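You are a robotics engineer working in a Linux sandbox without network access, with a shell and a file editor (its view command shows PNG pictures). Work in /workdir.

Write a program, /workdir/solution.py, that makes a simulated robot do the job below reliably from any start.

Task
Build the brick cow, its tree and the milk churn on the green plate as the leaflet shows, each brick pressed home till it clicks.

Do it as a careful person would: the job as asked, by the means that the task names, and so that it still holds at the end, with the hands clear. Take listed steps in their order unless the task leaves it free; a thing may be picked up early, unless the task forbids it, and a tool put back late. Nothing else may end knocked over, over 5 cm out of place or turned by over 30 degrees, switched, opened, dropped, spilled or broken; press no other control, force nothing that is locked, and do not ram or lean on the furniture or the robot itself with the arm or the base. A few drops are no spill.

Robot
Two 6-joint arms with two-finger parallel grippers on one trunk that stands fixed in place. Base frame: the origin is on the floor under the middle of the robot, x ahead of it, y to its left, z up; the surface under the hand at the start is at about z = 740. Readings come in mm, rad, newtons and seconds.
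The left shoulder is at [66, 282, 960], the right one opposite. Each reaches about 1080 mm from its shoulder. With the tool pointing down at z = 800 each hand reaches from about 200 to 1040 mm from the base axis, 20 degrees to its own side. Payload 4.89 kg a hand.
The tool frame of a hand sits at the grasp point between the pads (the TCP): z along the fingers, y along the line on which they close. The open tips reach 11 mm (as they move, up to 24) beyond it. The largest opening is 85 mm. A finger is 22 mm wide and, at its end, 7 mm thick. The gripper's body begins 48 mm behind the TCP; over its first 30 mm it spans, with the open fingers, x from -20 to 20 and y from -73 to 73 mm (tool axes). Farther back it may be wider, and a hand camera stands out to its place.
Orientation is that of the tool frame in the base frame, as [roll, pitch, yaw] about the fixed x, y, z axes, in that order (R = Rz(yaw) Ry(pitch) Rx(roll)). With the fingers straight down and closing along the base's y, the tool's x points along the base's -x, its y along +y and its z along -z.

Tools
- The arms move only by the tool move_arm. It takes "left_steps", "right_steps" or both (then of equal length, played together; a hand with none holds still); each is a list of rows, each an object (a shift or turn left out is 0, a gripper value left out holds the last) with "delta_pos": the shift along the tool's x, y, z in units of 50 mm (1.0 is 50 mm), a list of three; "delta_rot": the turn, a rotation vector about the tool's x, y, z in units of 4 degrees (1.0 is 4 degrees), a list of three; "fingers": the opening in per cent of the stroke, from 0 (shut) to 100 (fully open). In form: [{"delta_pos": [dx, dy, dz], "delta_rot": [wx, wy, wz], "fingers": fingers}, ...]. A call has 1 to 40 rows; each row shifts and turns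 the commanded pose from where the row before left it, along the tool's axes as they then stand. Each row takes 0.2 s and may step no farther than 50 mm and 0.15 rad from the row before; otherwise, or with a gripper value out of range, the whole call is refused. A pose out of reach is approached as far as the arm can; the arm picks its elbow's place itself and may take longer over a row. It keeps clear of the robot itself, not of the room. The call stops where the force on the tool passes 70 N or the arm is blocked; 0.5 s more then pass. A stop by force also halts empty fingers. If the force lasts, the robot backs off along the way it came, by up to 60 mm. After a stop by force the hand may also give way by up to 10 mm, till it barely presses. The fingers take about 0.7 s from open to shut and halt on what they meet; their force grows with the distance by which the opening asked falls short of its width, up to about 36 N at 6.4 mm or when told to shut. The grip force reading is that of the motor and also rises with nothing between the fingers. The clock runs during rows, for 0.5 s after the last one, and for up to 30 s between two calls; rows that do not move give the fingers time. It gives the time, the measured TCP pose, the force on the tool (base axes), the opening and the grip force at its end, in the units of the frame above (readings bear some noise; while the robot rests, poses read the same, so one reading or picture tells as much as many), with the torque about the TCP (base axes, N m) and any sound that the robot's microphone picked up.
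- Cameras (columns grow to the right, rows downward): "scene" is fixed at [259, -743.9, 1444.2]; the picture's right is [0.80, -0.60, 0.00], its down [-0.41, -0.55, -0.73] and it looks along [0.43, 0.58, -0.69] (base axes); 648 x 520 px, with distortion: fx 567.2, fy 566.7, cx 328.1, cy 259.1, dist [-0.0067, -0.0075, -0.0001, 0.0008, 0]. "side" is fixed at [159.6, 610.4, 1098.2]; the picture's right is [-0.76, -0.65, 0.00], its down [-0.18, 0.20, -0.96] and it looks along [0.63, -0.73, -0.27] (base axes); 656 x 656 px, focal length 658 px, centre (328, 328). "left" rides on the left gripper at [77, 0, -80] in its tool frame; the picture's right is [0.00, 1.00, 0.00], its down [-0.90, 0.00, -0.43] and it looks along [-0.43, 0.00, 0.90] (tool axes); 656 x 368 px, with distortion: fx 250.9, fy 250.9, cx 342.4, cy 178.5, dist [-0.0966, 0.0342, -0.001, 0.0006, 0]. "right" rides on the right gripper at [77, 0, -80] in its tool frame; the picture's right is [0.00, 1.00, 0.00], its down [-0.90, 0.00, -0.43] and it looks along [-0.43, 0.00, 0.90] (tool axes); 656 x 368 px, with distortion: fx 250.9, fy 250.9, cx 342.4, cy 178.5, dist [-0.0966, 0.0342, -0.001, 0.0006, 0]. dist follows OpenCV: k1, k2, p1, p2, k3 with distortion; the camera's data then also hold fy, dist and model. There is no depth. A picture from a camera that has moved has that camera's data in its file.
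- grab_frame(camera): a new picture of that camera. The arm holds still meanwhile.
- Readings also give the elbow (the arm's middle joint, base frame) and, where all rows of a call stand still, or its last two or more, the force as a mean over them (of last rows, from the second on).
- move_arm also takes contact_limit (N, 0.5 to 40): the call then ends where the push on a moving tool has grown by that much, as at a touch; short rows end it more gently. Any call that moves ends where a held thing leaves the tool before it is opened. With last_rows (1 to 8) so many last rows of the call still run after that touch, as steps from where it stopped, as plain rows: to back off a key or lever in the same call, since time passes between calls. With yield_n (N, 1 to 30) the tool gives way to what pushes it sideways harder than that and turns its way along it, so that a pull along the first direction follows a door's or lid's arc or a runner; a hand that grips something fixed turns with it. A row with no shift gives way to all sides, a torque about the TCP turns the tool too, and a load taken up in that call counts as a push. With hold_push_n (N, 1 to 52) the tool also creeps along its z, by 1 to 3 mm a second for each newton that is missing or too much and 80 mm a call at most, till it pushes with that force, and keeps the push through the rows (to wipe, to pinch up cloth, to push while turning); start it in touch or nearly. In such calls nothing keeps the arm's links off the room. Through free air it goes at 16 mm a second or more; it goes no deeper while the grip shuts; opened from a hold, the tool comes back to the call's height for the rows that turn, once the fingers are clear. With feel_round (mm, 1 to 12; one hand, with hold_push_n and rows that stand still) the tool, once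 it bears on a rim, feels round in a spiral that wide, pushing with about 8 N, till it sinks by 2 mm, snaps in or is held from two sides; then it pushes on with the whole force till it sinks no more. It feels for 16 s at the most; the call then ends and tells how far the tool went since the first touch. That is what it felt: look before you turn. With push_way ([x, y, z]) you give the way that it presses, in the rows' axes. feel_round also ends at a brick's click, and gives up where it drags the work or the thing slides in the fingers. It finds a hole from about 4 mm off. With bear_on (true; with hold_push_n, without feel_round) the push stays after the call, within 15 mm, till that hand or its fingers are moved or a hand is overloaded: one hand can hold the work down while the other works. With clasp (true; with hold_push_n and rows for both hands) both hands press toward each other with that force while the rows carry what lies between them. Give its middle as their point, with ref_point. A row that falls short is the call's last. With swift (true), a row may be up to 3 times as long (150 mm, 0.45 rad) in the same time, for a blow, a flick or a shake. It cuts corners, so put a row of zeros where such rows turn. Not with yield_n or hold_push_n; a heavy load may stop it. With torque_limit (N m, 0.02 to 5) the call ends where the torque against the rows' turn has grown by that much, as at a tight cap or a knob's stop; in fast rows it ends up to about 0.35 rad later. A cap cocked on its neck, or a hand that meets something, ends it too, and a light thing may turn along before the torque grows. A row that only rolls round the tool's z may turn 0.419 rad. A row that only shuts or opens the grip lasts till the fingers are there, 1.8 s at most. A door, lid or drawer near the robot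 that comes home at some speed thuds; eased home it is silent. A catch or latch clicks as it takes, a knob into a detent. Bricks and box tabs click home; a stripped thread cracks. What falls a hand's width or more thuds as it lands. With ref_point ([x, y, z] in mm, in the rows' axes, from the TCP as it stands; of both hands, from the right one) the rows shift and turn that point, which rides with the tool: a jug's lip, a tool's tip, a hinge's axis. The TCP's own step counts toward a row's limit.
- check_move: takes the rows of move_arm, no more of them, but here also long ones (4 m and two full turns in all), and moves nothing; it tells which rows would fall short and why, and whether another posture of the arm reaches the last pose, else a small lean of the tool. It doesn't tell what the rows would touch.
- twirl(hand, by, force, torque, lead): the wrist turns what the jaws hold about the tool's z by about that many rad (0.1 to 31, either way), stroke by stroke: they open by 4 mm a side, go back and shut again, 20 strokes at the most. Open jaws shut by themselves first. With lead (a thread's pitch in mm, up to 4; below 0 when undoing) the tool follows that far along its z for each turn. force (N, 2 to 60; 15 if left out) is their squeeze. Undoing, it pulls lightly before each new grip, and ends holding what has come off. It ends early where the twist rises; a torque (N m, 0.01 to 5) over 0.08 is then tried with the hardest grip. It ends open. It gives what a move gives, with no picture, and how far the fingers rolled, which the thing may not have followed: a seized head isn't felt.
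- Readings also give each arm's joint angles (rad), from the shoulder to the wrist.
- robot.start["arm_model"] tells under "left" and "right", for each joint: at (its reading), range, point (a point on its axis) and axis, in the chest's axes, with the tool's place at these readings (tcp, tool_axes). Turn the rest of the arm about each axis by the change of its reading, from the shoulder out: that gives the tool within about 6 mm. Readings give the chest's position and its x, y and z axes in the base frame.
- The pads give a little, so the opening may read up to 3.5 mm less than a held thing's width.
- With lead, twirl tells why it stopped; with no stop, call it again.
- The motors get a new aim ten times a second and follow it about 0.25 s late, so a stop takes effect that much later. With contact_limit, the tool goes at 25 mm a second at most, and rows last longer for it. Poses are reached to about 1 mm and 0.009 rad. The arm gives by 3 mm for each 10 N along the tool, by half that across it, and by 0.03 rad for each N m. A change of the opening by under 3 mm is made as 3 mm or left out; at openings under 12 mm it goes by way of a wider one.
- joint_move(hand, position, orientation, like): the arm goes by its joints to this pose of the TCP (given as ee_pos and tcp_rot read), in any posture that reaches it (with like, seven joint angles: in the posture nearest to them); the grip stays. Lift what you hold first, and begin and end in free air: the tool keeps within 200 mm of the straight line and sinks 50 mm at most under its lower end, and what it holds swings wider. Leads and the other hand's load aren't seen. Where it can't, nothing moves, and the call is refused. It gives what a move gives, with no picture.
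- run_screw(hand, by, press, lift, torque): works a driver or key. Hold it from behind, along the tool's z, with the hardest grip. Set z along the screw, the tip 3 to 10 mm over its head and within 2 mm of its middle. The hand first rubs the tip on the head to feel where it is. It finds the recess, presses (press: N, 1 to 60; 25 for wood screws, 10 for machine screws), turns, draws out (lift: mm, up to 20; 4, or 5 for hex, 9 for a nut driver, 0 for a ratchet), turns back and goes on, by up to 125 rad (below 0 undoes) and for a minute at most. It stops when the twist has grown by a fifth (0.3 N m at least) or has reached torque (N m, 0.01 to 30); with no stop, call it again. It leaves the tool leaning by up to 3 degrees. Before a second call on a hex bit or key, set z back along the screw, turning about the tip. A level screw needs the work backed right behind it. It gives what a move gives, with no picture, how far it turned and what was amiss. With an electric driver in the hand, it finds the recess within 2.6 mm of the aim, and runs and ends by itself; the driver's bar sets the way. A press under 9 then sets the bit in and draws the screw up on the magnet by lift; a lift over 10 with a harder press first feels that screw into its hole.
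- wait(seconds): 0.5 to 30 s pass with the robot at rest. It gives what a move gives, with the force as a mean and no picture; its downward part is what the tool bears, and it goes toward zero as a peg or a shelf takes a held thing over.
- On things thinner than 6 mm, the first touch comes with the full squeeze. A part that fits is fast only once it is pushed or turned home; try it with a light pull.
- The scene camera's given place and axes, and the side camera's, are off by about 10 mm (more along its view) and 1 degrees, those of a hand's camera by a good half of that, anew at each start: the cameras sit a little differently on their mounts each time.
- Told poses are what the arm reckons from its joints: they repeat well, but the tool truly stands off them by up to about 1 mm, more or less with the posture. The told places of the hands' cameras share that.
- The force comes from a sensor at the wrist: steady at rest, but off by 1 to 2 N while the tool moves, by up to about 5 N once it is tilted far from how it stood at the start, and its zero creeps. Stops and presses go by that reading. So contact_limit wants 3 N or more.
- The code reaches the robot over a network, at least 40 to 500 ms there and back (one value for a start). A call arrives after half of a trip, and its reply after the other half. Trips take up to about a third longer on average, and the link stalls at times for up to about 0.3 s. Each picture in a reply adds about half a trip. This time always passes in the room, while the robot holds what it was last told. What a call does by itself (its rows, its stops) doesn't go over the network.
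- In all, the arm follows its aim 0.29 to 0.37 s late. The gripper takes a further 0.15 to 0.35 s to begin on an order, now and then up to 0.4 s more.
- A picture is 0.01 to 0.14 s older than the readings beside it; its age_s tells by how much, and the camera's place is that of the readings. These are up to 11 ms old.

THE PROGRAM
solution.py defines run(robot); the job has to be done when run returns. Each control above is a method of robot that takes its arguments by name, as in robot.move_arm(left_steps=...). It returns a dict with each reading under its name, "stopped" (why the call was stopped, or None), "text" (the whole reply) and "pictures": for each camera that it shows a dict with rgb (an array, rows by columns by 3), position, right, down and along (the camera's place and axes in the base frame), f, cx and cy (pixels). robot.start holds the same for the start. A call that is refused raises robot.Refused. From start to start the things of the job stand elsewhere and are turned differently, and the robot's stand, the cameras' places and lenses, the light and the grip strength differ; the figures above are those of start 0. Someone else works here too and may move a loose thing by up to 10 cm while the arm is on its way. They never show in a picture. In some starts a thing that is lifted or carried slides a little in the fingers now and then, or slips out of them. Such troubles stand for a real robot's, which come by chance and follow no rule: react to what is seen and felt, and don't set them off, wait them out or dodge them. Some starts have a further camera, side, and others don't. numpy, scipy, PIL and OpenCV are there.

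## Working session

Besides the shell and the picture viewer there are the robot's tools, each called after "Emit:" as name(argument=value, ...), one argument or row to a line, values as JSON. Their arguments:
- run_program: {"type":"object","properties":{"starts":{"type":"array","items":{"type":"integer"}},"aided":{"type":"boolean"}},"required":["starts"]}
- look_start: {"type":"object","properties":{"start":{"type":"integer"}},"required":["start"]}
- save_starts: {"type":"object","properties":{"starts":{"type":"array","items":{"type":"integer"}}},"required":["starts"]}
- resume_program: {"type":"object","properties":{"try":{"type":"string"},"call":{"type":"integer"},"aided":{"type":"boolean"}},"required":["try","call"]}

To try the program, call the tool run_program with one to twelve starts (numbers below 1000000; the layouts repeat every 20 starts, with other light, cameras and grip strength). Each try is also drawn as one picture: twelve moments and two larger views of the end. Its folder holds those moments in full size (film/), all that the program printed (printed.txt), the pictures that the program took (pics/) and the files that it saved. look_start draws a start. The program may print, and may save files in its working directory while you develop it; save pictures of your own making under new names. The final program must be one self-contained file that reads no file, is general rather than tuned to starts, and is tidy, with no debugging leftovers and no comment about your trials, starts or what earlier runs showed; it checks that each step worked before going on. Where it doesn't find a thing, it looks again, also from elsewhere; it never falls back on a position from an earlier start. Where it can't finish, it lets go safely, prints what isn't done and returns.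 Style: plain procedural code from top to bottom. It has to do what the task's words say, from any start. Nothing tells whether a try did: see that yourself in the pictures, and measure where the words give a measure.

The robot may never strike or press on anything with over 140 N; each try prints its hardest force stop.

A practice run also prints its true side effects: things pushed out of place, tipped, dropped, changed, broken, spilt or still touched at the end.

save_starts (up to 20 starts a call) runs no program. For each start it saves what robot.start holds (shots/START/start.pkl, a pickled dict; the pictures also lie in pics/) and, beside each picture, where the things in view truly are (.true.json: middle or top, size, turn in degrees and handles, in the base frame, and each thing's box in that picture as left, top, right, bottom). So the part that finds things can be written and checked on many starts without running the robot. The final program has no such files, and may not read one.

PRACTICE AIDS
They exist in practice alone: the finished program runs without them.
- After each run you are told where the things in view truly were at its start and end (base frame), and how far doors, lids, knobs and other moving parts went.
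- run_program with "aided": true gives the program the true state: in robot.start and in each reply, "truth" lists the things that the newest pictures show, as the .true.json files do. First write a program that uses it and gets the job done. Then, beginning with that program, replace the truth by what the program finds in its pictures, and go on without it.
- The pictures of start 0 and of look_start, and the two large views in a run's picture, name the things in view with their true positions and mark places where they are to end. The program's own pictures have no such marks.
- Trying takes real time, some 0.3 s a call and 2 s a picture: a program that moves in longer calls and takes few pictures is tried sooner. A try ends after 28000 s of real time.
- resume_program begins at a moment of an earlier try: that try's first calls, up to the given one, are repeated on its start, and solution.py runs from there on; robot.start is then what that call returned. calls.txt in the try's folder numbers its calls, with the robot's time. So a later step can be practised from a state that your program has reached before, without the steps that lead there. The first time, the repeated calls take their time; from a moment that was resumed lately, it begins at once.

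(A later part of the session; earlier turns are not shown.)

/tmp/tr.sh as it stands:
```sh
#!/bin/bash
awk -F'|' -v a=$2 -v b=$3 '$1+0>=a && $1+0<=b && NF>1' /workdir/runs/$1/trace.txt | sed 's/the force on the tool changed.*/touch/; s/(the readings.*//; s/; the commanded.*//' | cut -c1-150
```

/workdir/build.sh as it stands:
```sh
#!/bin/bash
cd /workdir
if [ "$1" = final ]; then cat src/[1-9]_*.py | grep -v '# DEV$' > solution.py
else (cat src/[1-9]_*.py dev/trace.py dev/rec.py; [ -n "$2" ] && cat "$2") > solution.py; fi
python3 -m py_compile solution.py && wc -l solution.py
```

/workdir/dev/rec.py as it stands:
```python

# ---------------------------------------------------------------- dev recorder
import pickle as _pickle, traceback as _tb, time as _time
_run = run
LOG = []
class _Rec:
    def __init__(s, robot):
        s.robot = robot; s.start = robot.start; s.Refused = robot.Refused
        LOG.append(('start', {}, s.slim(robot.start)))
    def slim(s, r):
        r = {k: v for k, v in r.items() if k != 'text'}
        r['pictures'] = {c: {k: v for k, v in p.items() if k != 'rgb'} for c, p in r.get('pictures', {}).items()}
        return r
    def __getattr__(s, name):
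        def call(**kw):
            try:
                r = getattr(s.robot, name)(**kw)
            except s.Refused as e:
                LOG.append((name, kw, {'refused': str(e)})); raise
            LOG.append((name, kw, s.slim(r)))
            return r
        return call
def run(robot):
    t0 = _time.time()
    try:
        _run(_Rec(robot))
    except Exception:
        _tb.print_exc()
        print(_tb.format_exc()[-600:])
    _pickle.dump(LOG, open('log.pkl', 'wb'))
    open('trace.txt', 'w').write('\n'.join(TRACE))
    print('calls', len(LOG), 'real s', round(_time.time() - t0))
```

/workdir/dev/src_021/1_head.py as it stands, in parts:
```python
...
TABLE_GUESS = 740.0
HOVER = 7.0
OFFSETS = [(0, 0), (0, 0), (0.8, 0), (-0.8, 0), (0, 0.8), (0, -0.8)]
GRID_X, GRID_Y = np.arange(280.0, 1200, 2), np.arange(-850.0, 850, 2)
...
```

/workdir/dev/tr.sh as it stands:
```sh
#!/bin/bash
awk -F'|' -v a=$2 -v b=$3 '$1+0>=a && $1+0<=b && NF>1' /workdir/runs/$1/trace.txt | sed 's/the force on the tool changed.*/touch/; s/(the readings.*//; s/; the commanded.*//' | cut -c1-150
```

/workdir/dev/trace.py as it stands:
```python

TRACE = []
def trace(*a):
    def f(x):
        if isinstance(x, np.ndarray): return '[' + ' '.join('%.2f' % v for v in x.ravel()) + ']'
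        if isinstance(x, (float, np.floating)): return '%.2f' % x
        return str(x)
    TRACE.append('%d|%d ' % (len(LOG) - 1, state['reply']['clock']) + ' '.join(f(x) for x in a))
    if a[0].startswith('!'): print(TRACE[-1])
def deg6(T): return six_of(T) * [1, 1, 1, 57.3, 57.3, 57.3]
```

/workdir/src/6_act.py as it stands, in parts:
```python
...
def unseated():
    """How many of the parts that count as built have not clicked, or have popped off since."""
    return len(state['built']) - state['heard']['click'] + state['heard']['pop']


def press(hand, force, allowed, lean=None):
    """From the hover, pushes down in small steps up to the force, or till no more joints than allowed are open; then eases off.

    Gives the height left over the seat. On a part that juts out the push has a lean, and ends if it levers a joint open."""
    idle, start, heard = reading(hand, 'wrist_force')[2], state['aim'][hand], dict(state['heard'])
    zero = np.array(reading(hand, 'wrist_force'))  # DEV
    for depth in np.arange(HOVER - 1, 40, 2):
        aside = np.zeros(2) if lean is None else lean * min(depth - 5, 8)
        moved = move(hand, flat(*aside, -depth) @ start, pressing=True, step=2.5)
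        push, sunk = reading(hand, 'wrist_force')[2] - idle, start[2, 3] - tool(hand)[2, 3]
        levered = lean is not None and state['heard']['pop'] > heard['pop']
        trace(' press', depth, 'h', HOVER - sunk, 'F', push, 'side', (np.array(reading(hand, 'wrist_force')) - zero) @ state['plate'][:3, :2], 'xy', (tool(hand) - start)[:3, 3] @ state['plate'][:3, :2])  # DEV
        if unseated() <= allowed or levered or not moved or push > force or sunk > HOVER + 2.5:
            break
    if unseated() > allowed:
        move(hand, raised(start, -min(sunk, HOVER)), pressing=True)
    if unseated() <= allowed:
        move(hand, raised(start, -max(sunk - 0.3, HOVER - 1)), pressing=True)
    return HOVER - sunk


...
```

View /workdir/runs/022_start57/film.png

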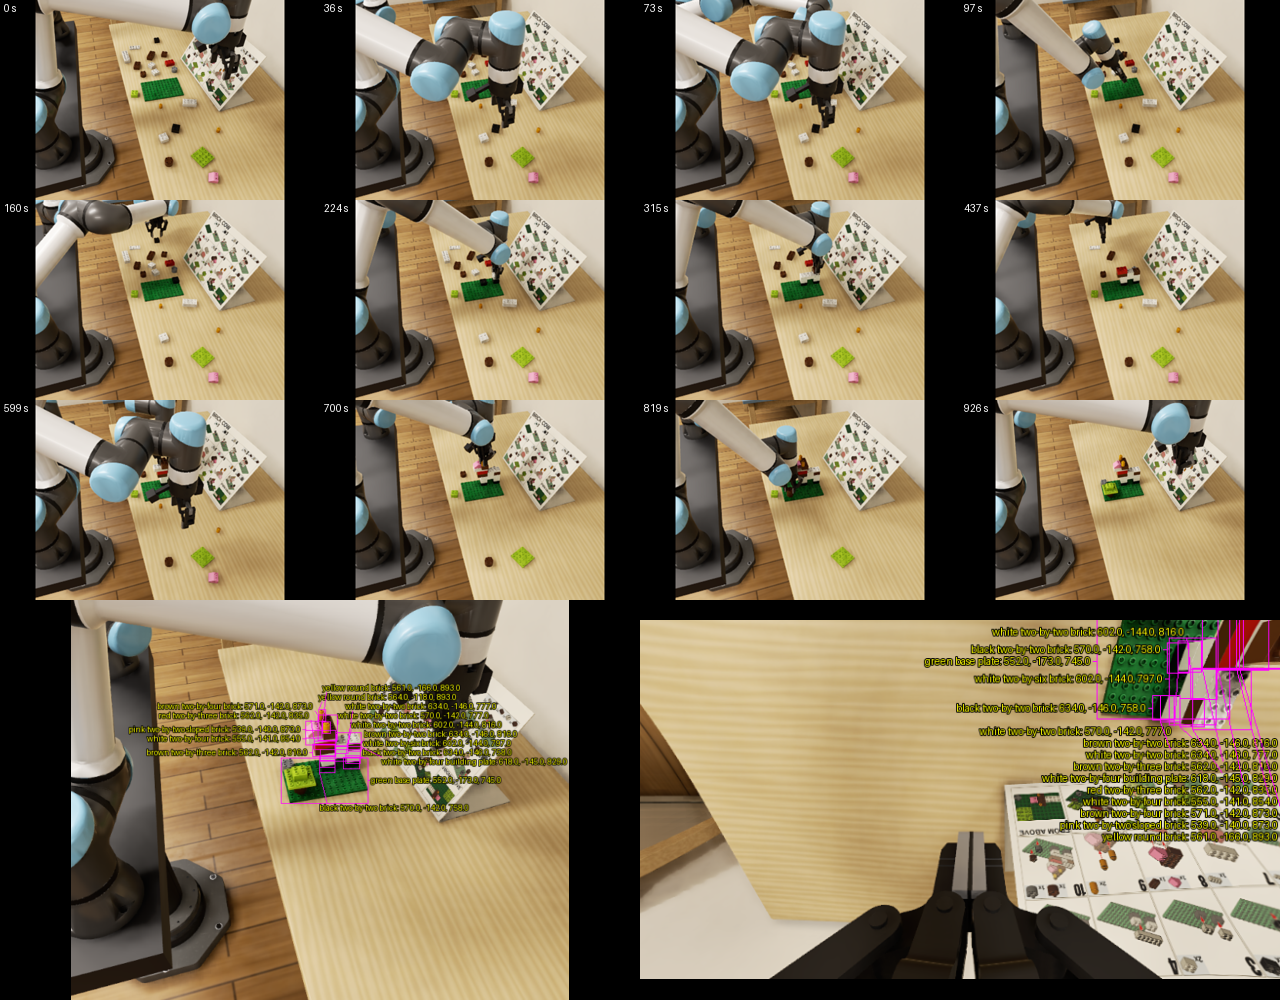

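```bash
cd /workdir && dev/tr.sh 022_start60 140 190; dev/tr.sh 022_start56 360 400;  dev/tr.sh 022_start53 345 362
```

```text
141|262 hover [0.13 0.01 6.81 0.16 0.07 0.24] 0.17 0.00
142|264  press 6.00 h 3.50 F 5.20 side [0.92 -1.46] xy [-0.02 0.13]
143|265  press 8.00 h 3.30 F 7.40 side [0.92 -2.18] xy [-0.02 0.13]
144|267  press 10.00 h 3.00 F 11.30 side [1.79 -3.37] xy [-0.05 0.27]
145|268 reply click None
145|268  press 12.00 h 0.40 F 10.00 side [2.02 -2.68] xy [0.04 0.21]
148|273 PLAN 3 white 2x2 right direct 0.67 at [694.00 -485.00] grasp [0.00 0.00 -90.01] tilt 0.00
151|281 sight white 2x2 scan 0.89 fit 0.88 moved [-0.33 0.39 -0.14 1.69]
155|288 gripped 31.70 25.40 off [0.05 0.57 0.11 0.08 -0.01 -0.14] seen [0.56 -0.09 -0.09] 0.83 free [1.46 -0.76 -0.91]
158|296 held dx -0.03 [0.09 -0.09] 0.95 free [0.57 0.07 -0.50]
158|296 plate [0.17 0.61 -0.07 0.08 -0.07 -0.31] fit 0.96
158|296 rim 0
158|296 seat [0.08 0.06 -0.01] 0.90
161|302 hover [-0.23 -0.70 6.85 -0.38 0.02 -0.07] 0.75 0.00
163|305 hover [0.07 -0.19 6.45 -0.10 0.14 0.04] 0.21 0.00
164|307 reply pop None
164|307  press 6.00 h 4.82 F 9.30 side [2.37 -0.35] xy [-0.17 -0.25]
165|308  press 8.00 h 4.72 F 13.80 side [3.61 -0.45] xy [-0.25 -0.20]
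166|310 reply click None
166|310  press 10.00 h 4.62 F 17.80 side [4.43 -0.27] xy [-0.42 -0.09]
169|315 !no click white 2x2
172|318 plate [0.12 0.24 -0.17 -0.00 -0.11 -0.21] fit 0.86
172|318 rim 0
175|324  press 6.00 h 4.11 F 5.60 side [1.42 -0.56] xy [-0.17 -0.04]
176|325  press 8.00 h 3.71 F 10.10 side [2.42 -0.84] xy [-0.39 -0.02]
177|327  press 10.00 h 3.21 F 12.40 side [3.39 -0.64] xy [-0.36 0.20]
178|328 reply click None
178|328  press 12.00 h 0.71 F 11.70 side [3.28 -0.80] xy [-0.50 0.17]
180|331 PLAN 4 white 2x6 left relay [760. 250.] 4.31 at [937.00 48.00] grasp [0.00 0.00 180.01] tilt 30.00
183|340 sight white 2x6 scan 0.72 fit 1.00 moved [0.24 0.39 0.25 1.58]
187|347 gripped 31.70 25.10 off [0.03 -0.02 0.12 0.08 0.15 0.04] seen [-0.30 -0.01 -0.04] 0.87 free [-0.30 0.01 -0.03]
190|357 reply None stopped in row 13 (left hand): touch
190|357 set down [-0.27 -0.11 -0.14 0.11 -0.23 0.09] [2.90 -0.40 0.40]
361|652 sight yellow round scan 0.89 fit 0.85 moved [0.37 -0.02 -0.07 0.00]
365|659 gripped 15.60 23.20 off [-0.17 0.12 -0.33 0.04 0.08 -0.14] seen [-0.16 -0.22 -0.00] 0.90 free [0.17 0.05 -1.51]
368|665 held dx -0.08 [0.24 -0.00] 0.86 free [0.02 -0.03 -0.93]
368|665 plate [0.34 -0.31 -0.02 -0.04 -0.01 0.05] fit 0.95
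368|665 rim 0
368|665 seat [0.07 0.03 0.02] 0.89
371|671 hover [-0.19 0.41 6.50 -0.18 -0.07 0.19] 0.45 0.00
373|673 hover [-0.22 0.05 6.50 -0.19 -0.08 0.14] 0.23 0.00
374|675  press 6.00 h 3.55 F 7.00 side [0.07 -0.84] xy [0.18 -0.45]
375|677  press 8.00 h 3.55 F 11.80 side [0.53 -2.47] xy [0.08 -0.35]
376|678 !no click yellow round
376|678 !put back yellow round
378|686 set down [-0.28 -0.04 0.07 -0.17 -0.08 0.26] [-0.20 -0.40 3.80]
380|689 PLAN 13 yellow round right direct 0.28 at [524.00 -13.00] grasp [0.00 0.00 30.00] tilt 0.00
383|693 sight yellow round scan 0.91 fit 0.90 moved [0.10 0.00 -0.12 0.00]
387|700 gripped 15.60 22.60 off [-0.26 0.40 0.32 0.21 0.27 0.11] seen [0.03 0.10 -0.00] 0.77 free [-0.01 0.85 -2.45]
390|706 held dx 0.06 [-0.01 -0.00] 0.86 free [-0.10 0.82 -2.02]
390|706 plate [0.11 0.22 0.10 0.07 -0.02 -0.02] fit 0.96
390|706 rim 0
390|706 seat [0.04 -0.03 0.00] 1.00
393|712 hover [0.10 0.31 7.24 -0.02 0.14 0.03] 0.33 0.00
394|713  press 6.00 h 1.72 F 3.20 side [0.40 0.38] xy [-0.28 -0.00]
395|715  press 8.00 h 0.02 F 3.40 side [0.38 -0.52] xy [-0.27 0.30]
396|716 reply click None
396|716  press 10.00 h -1.38 F 4.50 side [0.57 -1.33] xy [-0.18 -0.19]
399|722 PLAN 14 yellow round right direct 0.44 at [836.00 -346.00] grasp [0.00 0.00 -60.00] tilt 0.00
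349|513 !search [816.00 164.00]
350|518 !missed right [2.90 0.70 3.70 -0.01 -0.00 0.01] [500.00 -540.00 1000.00] [0.70 -0.70 -0.40]
```

```bash
cd /workdir && python3 - <<'EOF'
def sub(path, old, new):
    s=open(path).read(); assert s.count(old)==1,(path,old,s.count(old)); open(path,'w').write(s.replace(old,new))
sub('src/6_act.py','''        if unseated() <= allowed or levered or not moved or push > force or sunk > HOVER + 2.5:
''','''        most = force if sunk > HOVER - ENTERED else min(force, 26)
        if unseated() <= allowed or levered or not moved or push > most or sunk > HOVER + 2.5:
''')
s=open('src/6_act.py').read(); print(s.count('2.3')); open('src/6_act.py','w').write(s.replace('2.3','ENTERED'))
sub('src/1_head.py','HOVER = 7.0\n','HOVER, ENTERED = 7.0, 2.3  # heights over the seat: where a press begins, and below which the studs have entered\n')
EOF
ls shots/0 shots/0/pics; ls runs/022_start52/pics | head -30 | tr '\n' ' '; ls /workdir /workdir/dev
```

```text
3
shots/0:
pics
start.pkl

shots/0/pics:
000_left.json
000_left.png
000_left.true.json
000_right.json
000_right.png
000_right.true.json
000_scene.json
000_scene.png
000_scene.true.json
000_side.json
000_side.png
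000_side.true.json
000_left.json 000_left.png 000_right.json 000_right.png 000_scene.json 000_scene.png 000_side.json 000_side.png 003_right.json 003_right.png 006_right.json 006_right.png 008_right.json 008_right.png 010_right.json 010_right.png 013_right.json 013_right.png 016_right.json 016_right.png 018_right.json 018_right.png 020_right.json 020_right.png 023_right.json 023_right.png 025_right.json 025_right.png 028_right.json 028_right.png /workdir:
__pycache__
build.sh
dev
pics
runs
shots
solution.py
src
start0

/workdir/dev:
cal.pkl
cases.py
cmd.py
coll.py
collect.py
crop.py
data.py
draw.py
drops.sh
droptest.py
faults.py
gather.py
lib0.py
mot0.py
pinks.py
presses.py
rec.py
refit.py
replay.py
seats.py
src_011
src_016
src_017
src_018
src_020
src_021
stocks.py
sum.sh
tr.sh
trace.py
vis0.py
```

```bash
cd /workdir && cat > /tmp/leaf.py <<'EOF'
import cv2,glob,numpy as np
sift=cv2.SIFT_create(contrastThreshold=0.02)
def feats(f):
    im=cv2.resize(cv2.imread(f),None,fx=2,fy=2,interpolation=cv2.INTER_CUBIC)
    return (im,*sift.detectAndCompute(cv2.cvtColor(im,cv2.COLOR_BGR2GRAY),None))
ims=[cv2.imread(f'shots/{i}/pics/000_scene.png') for i in (0,)]
cv2.imwrite('/tmp/a.png',cv2.resize(ims[0],None,fx=1.6,fy=1.6))
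EOF
python3 /tmp/leaf.py; ls pics | head; ls runs/002_start0 runs/002_start0/pics | head -30 | tr '\n' ' '
```

```text
a.png
b.png
l14.png
leaf_a.png
leaf_b.png
m0.png
m12.png
m18.png
m6.png
runs/002_start0: calls.txt film film.png leaf.pkl pics printed.txt solution.py  runs/002_start0/pics: 000_left.json 000_left.png 000_right.json 000_right.png 000_scene.json 000_scene.png 000_side.json 000_side.png 003_right.json 003_right.png 006_right.json 006_right.png 008_right.json 008_right.png 010_right.json 010_right.png 012_right.json 012_right.png 014_right.json 014_right.png 
```

View /tmp/a.png

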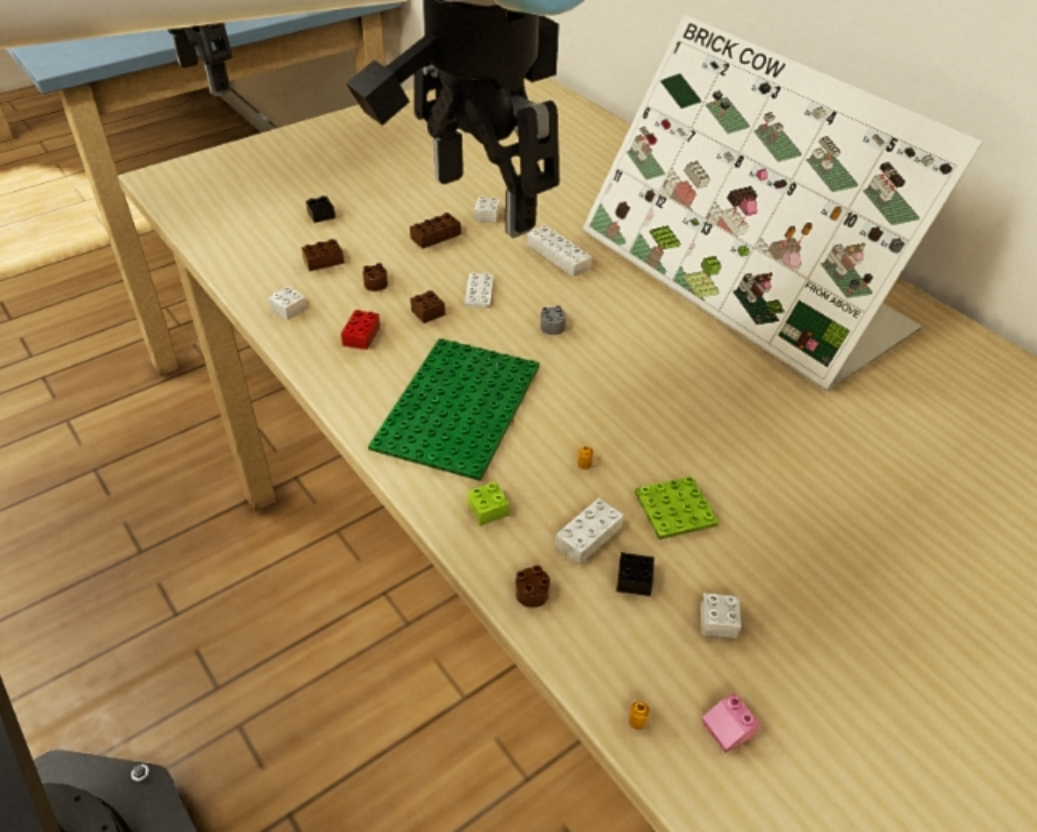

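```bash
cd /workdir && cat > /tmp/leaf.py <<'EOF'
import cv2,glob,numpy as np
sift=cv2.SIFT_create(contrastThreshold=0.02)
def feats(im): return (im,*sift.detectAndCompute(cv2.cvtColor(im,cv2.COLOR_BGR2GRAY),None))
def load(f): return cv2.resize(cv2.imread(f),None,fx=2,fy=2,interpolation=cv2.INTER_CUBIC)
W,H=840,594
q=np.float32([[685,15],[981,139],[830,386],[584,228]])/1.6*2
ref=cv2.warpPerspective(load('shots/0/pics/000_scene.png'),cv2.getPerspectiveTransform(q,np.float32([[0,0],[W,0],[W,H],[0,H]])),(W,H))
_,k0,d0=feats(ref);bf=cv2.BFMatcher()
out=[]
for i in range(20):
    best=(0,None)
    fs=[f'shots/{i}/pics/000_scene.png']+glob.glob(f'runs/02[12]_start{40+i}/pics/000_scene.png')+glob.glob(f'runs/02[12]_start{40+i}/film/*.png')[:0]
    for f in fs:
        im,k,d=feats(load(f))
        g=[a for a,b in bf.knnMatch(d,d0,k=2) if a.distance<0.8*b.distance]
        Hm,inl=cv2.findHomography(np.float32([k[a.queryIdx].pt for a in g]),np.float32([k0[a.trainIdx].pt for a in g]),cv2.RANSAC,5)
        if inl.sum()>best[0]: best=(inl.sum(),cv2.warpPerspective(im,Hm,(W,H)))
    print(i,best[0],end='; ');out.append(cv2.resize(best[1],(420,297),interpolation=cv2.INTER_AREA))
cv2.imwrite('/tmp/a.png',np.vstack([np.hstack(out[r*4:r*4+4]) for r in range(5)]))
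EOF
python3 /tmp/leaf.py
```

```text
0 1230; 1 29; 2 323; 3 366; 4 236; 5 274; 6 15; 7 170; 8 375; 9 356; 10 153; 11 287; 12 521; 13 168; 14 379; 15 440; 16 261; 17 384; 18 455; 19 282; 
```

View /tmp/a.png

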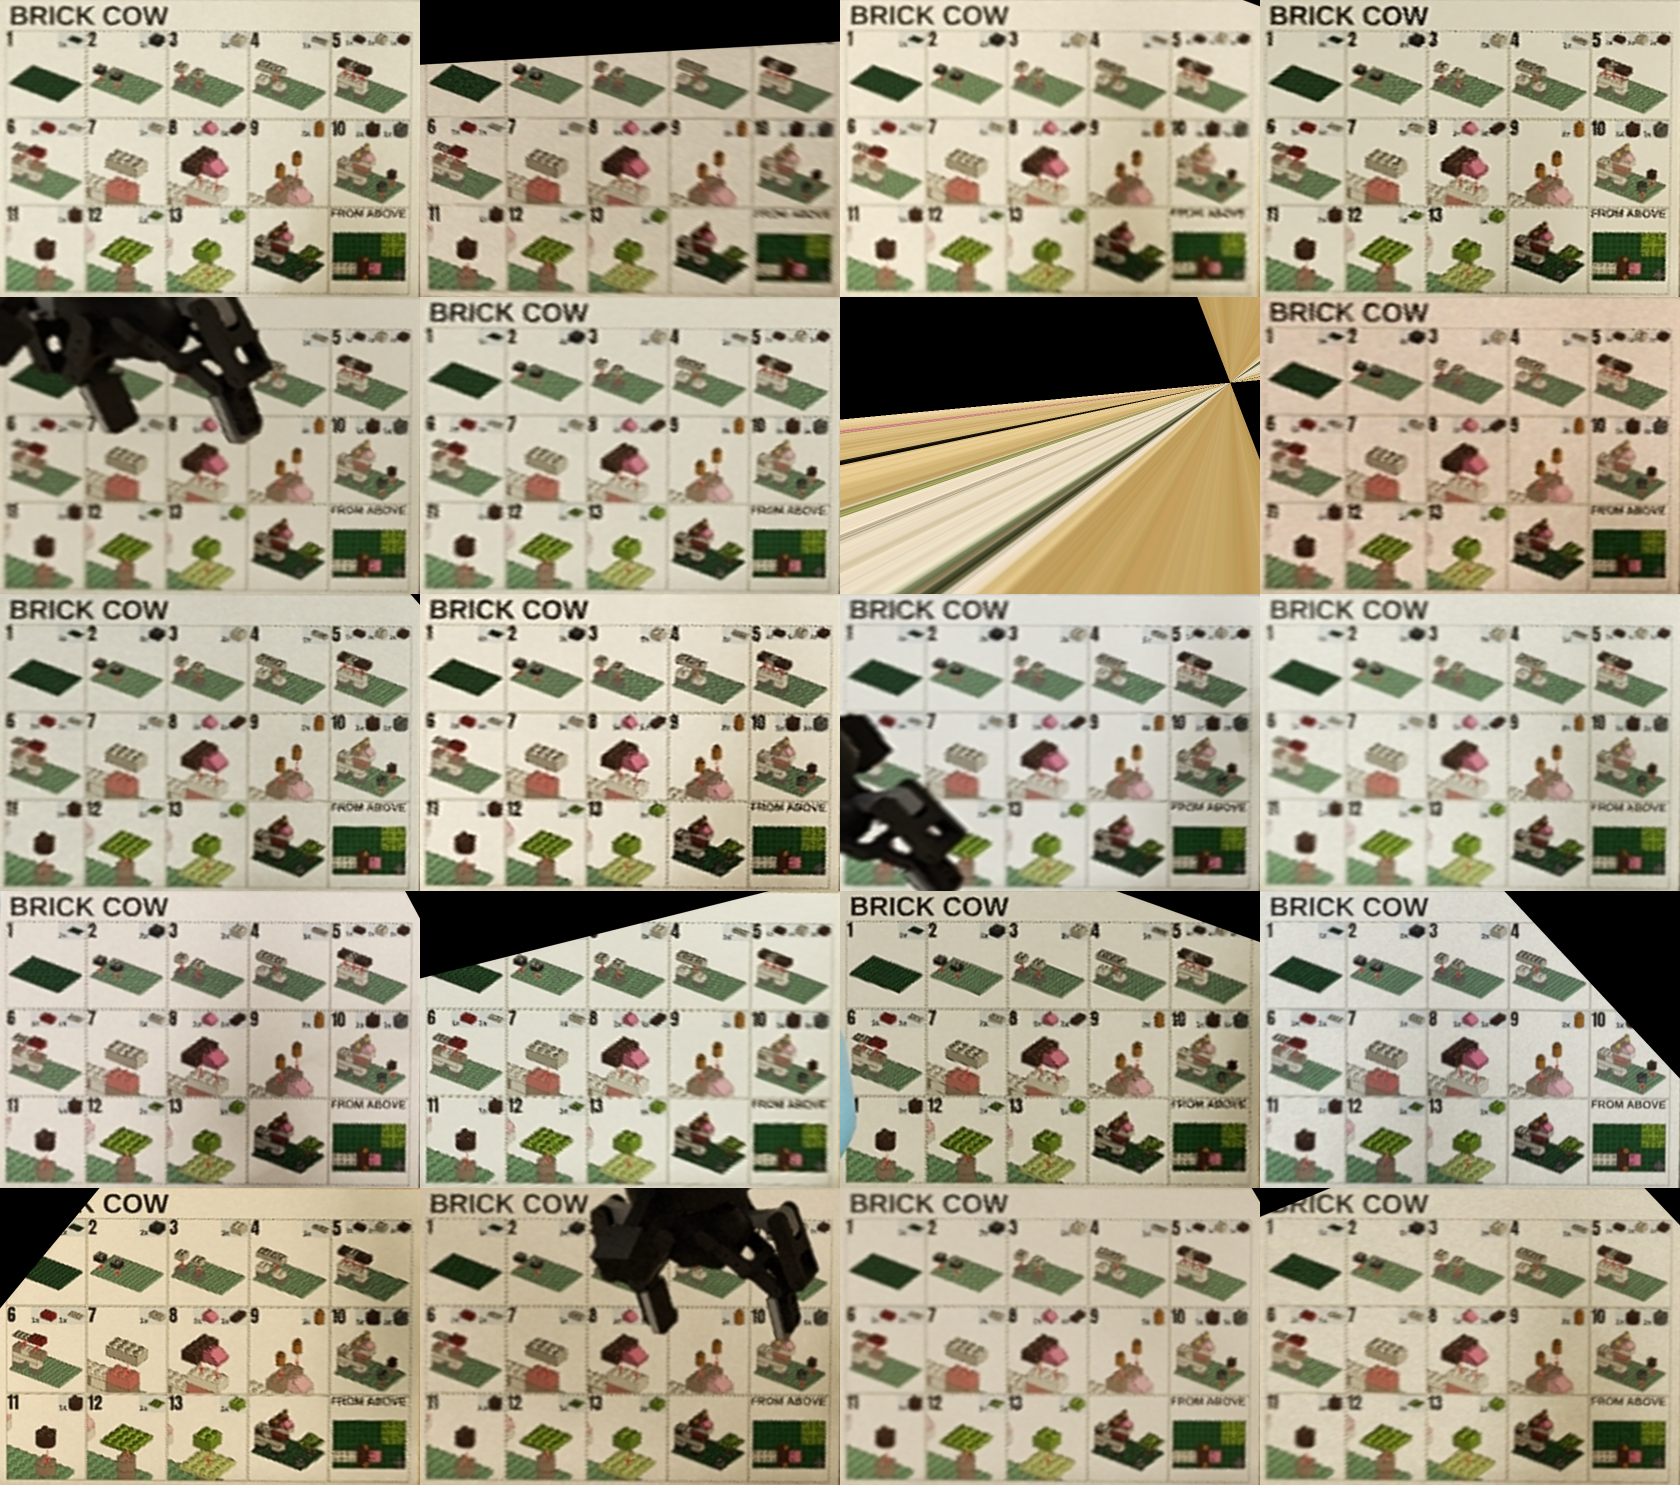

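```bash
cd /workdir && cat >> /tmp/leaf.py <<'EOF'
res=[]
for f in sorted(glob.glob('runs/022_start66/pics/0[0-6]*_*.png')):
    im,k,d=feats(load(f))
    g=[a for a,b in bf.knnMatch(d,d0,k=2) if a.distance<0.8*b.distance]
    if len(g)<8: continue
    Hm,inl=cv2.findHomography(np.float32([k[a.queryIdx].pt for a in g]),np.float32([k0[a.trainIdx].pt for a in g]),cv2.RANSAC,8)
    if Hm is not None: res.append((inl.sum(),f,cv2.warpPerspective(im,Hm,(W,H))))
res.sort(key=lambda r:-r[0]);print([r[:2] for r in res[:4]])
cv2.imwrite('/tmp/b.png',cv2.resize(np.hstack([r[2] for r in res[:2]]),None,fx=0.7,fy=0.7))
EOF
sed -i 's/^for i in range(20):/for i in range(0):/; s/^cv2.imwrite(.\/tmp\/a.png.*//' /tmp/leaf.py; python3 /tmp/leaf.py; python3 -c "
import cv2
for f in ('leaf_a','leaf_b','l14'): print(f,cv2.imread('/workdir/pics/%s.png'%f).shape)"
```

```text
[(np.uint64(193), 'runs/022_start66/pics/000_left.png'), (np.uint64(144), 'runs/022_start66/pics/040_left.png'), (np.uint64(140), 'runs/022_start66/pics/068_left.png'), (np.uint64(138), 'runs/022_start66/pics/013_right.png')]
leaf_a (1840, 1968, 3)
leaf_b (870, 1740, 3)
l14 (1150, 1400, 3)/tmp/leaf.py:27: RuntimeWarning: overflow encountered in scalar negative
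  res.sort(key=lambda r:-r[0]);print([r[:2] for r in res[:4]])
```

View /tmp/b.png

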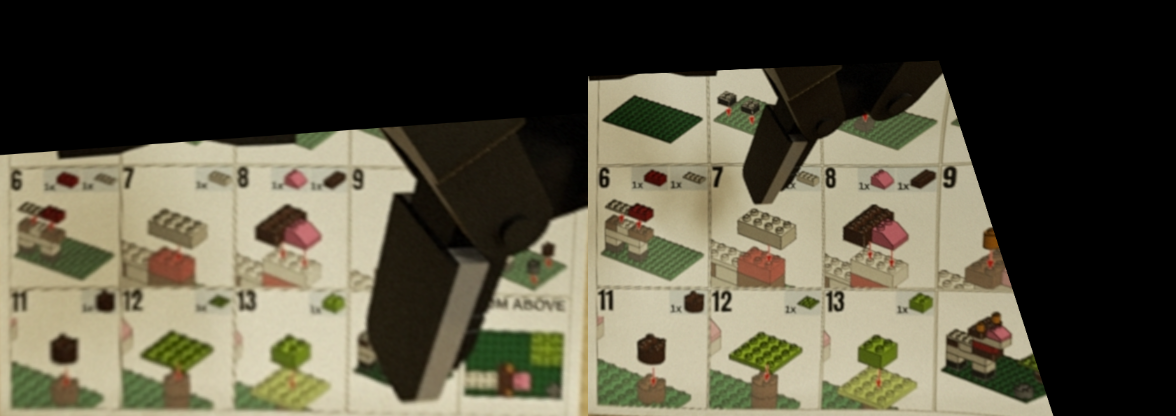

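View /workdir/pics/leaf_a.png

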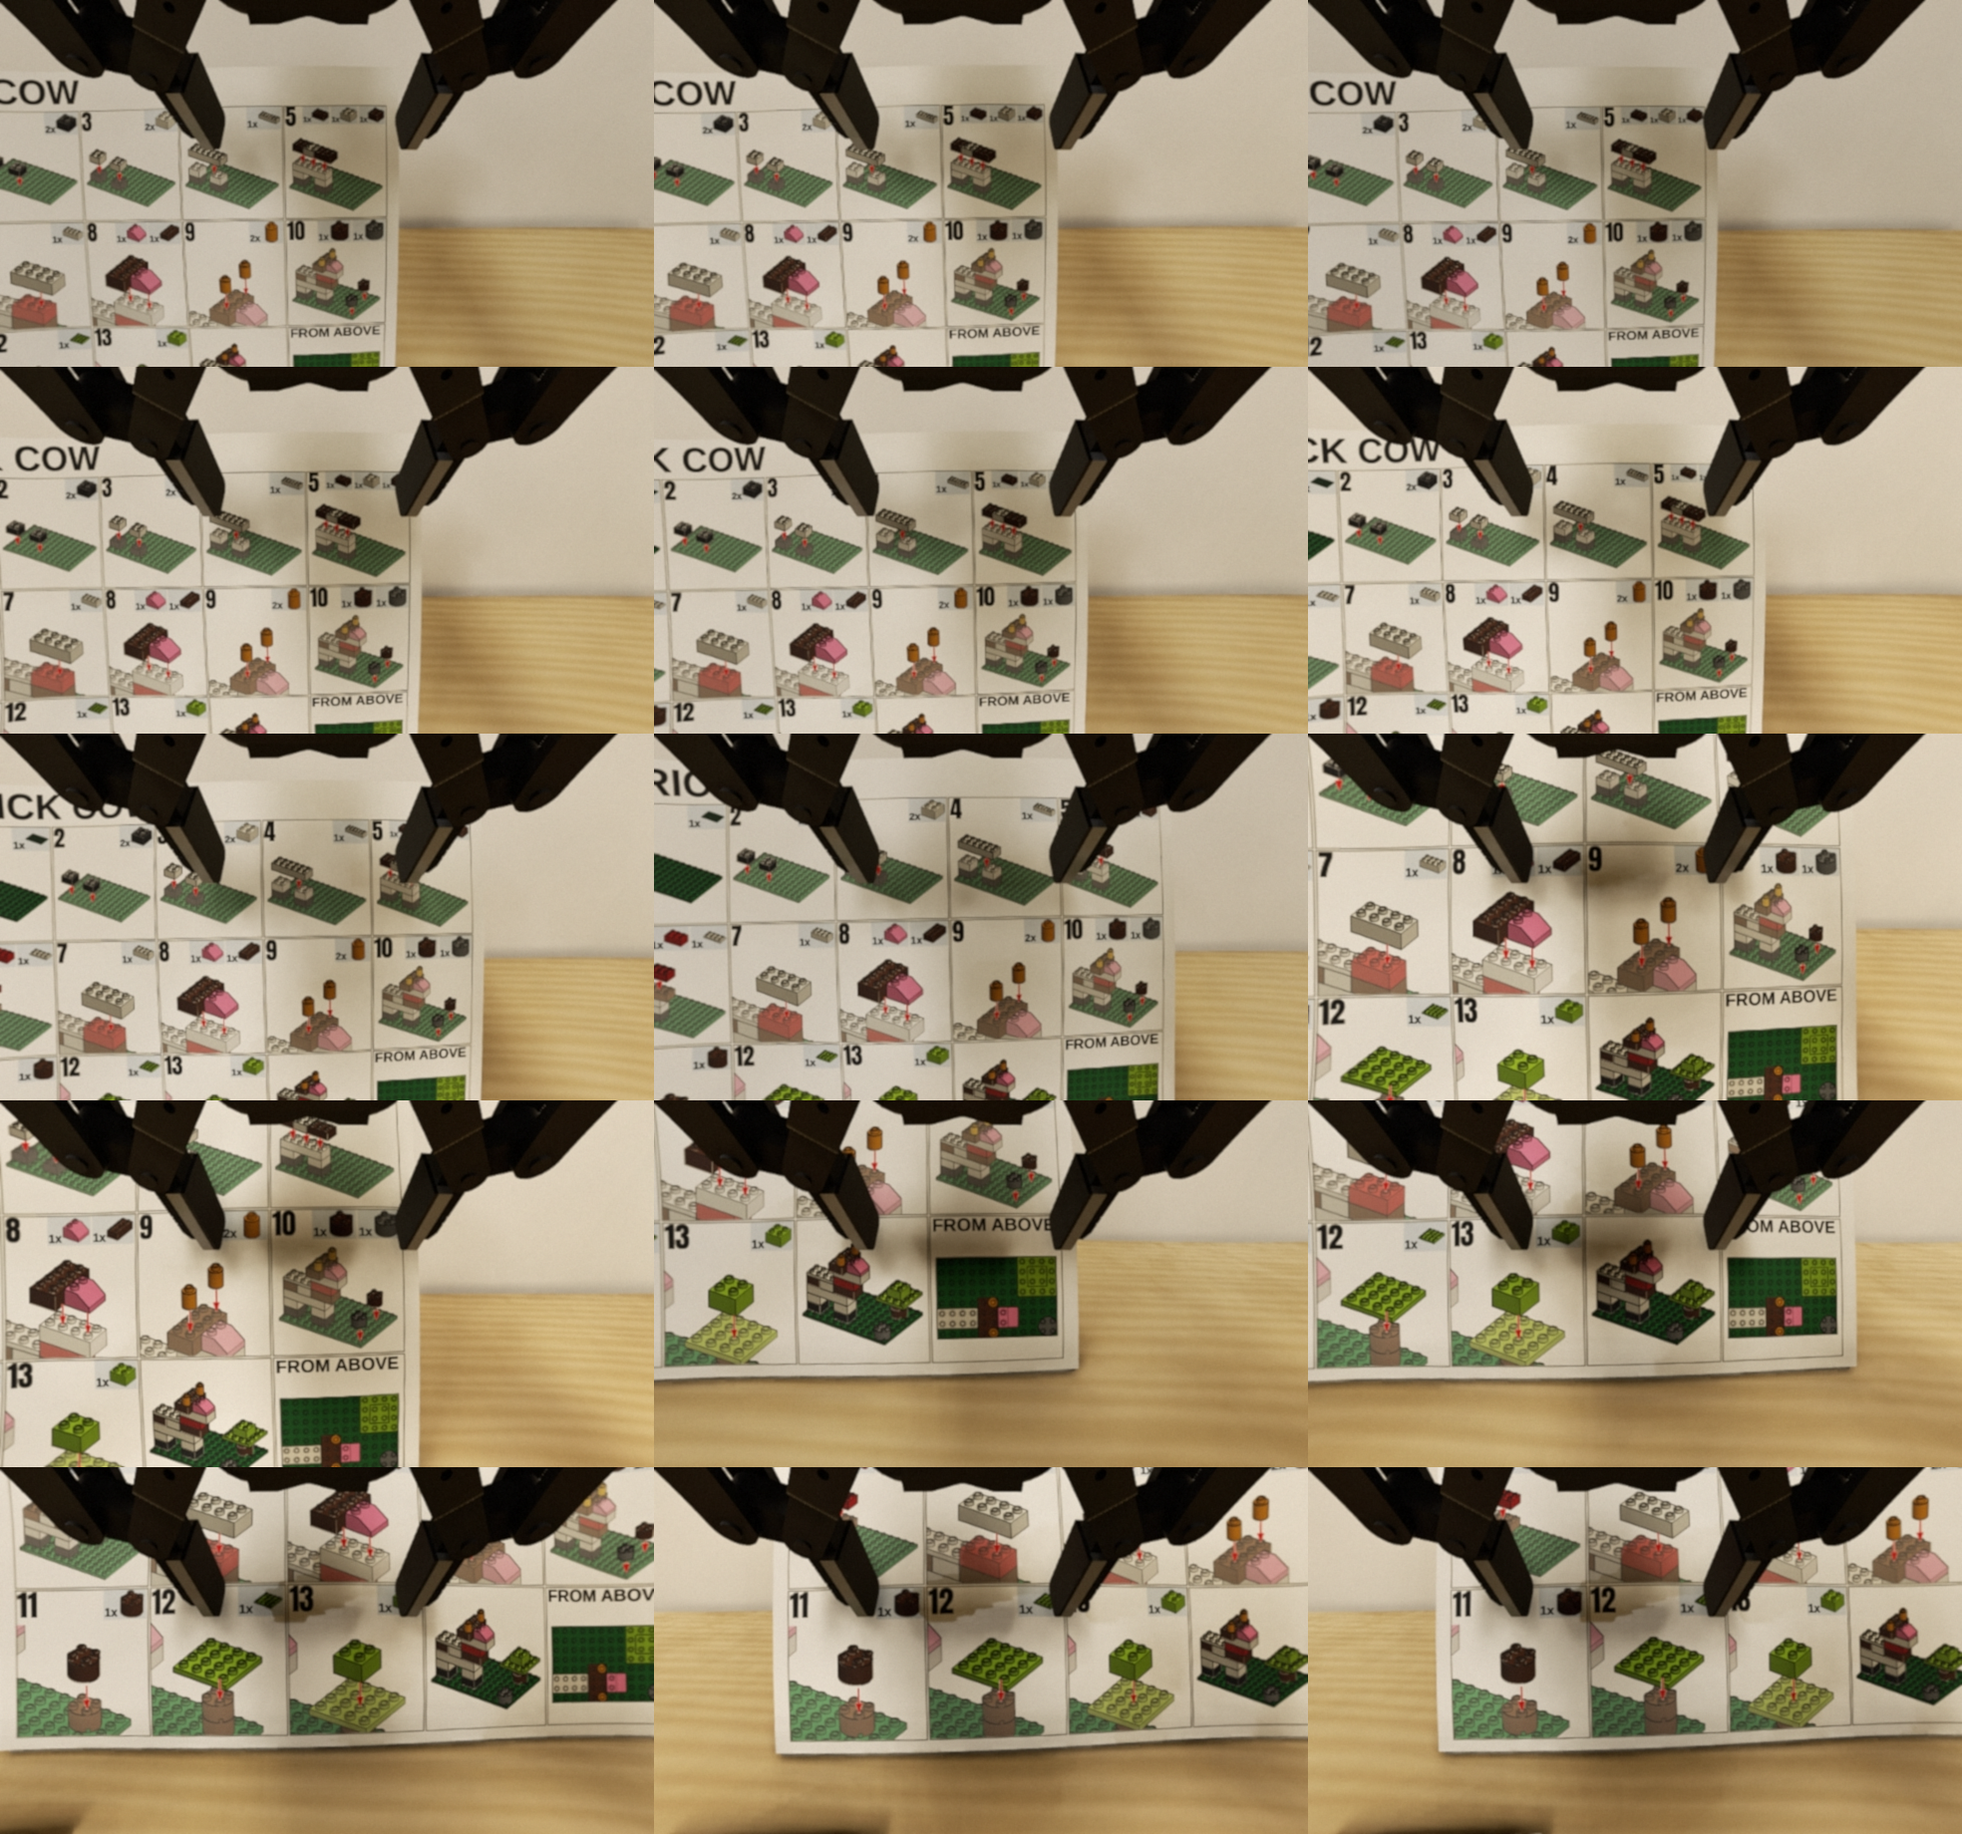

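View /workdir/pics/leaf_b.png

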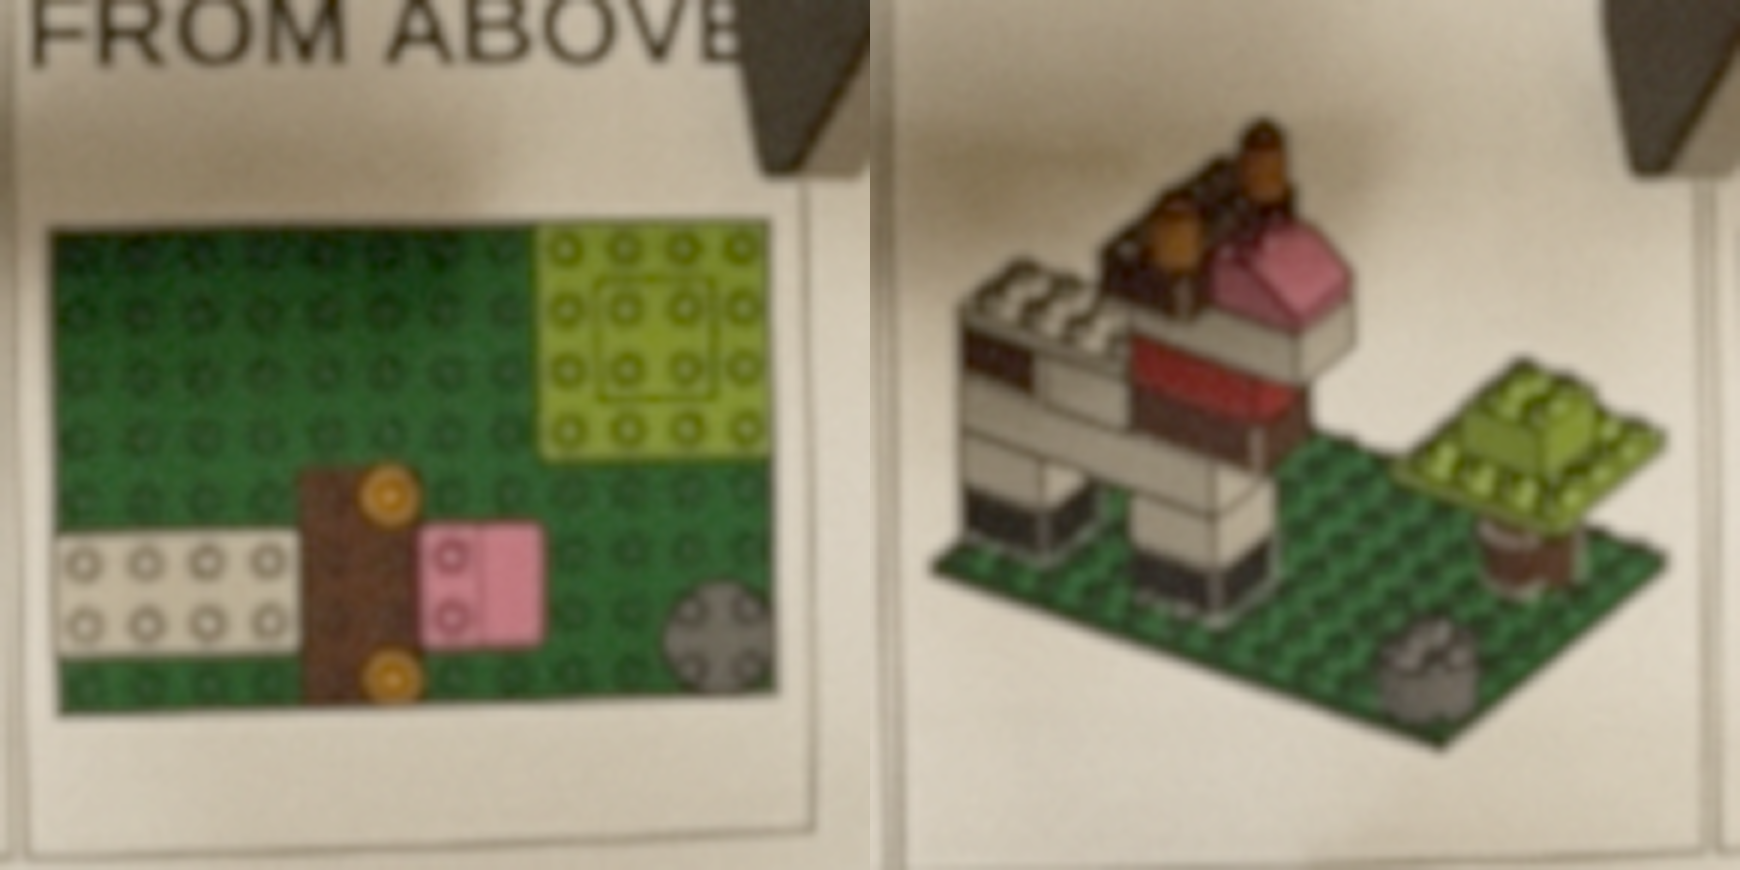

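```bash
cd /workdir && ./build.sh dev dev/faults.py
```

```text
1773 solution.py
```

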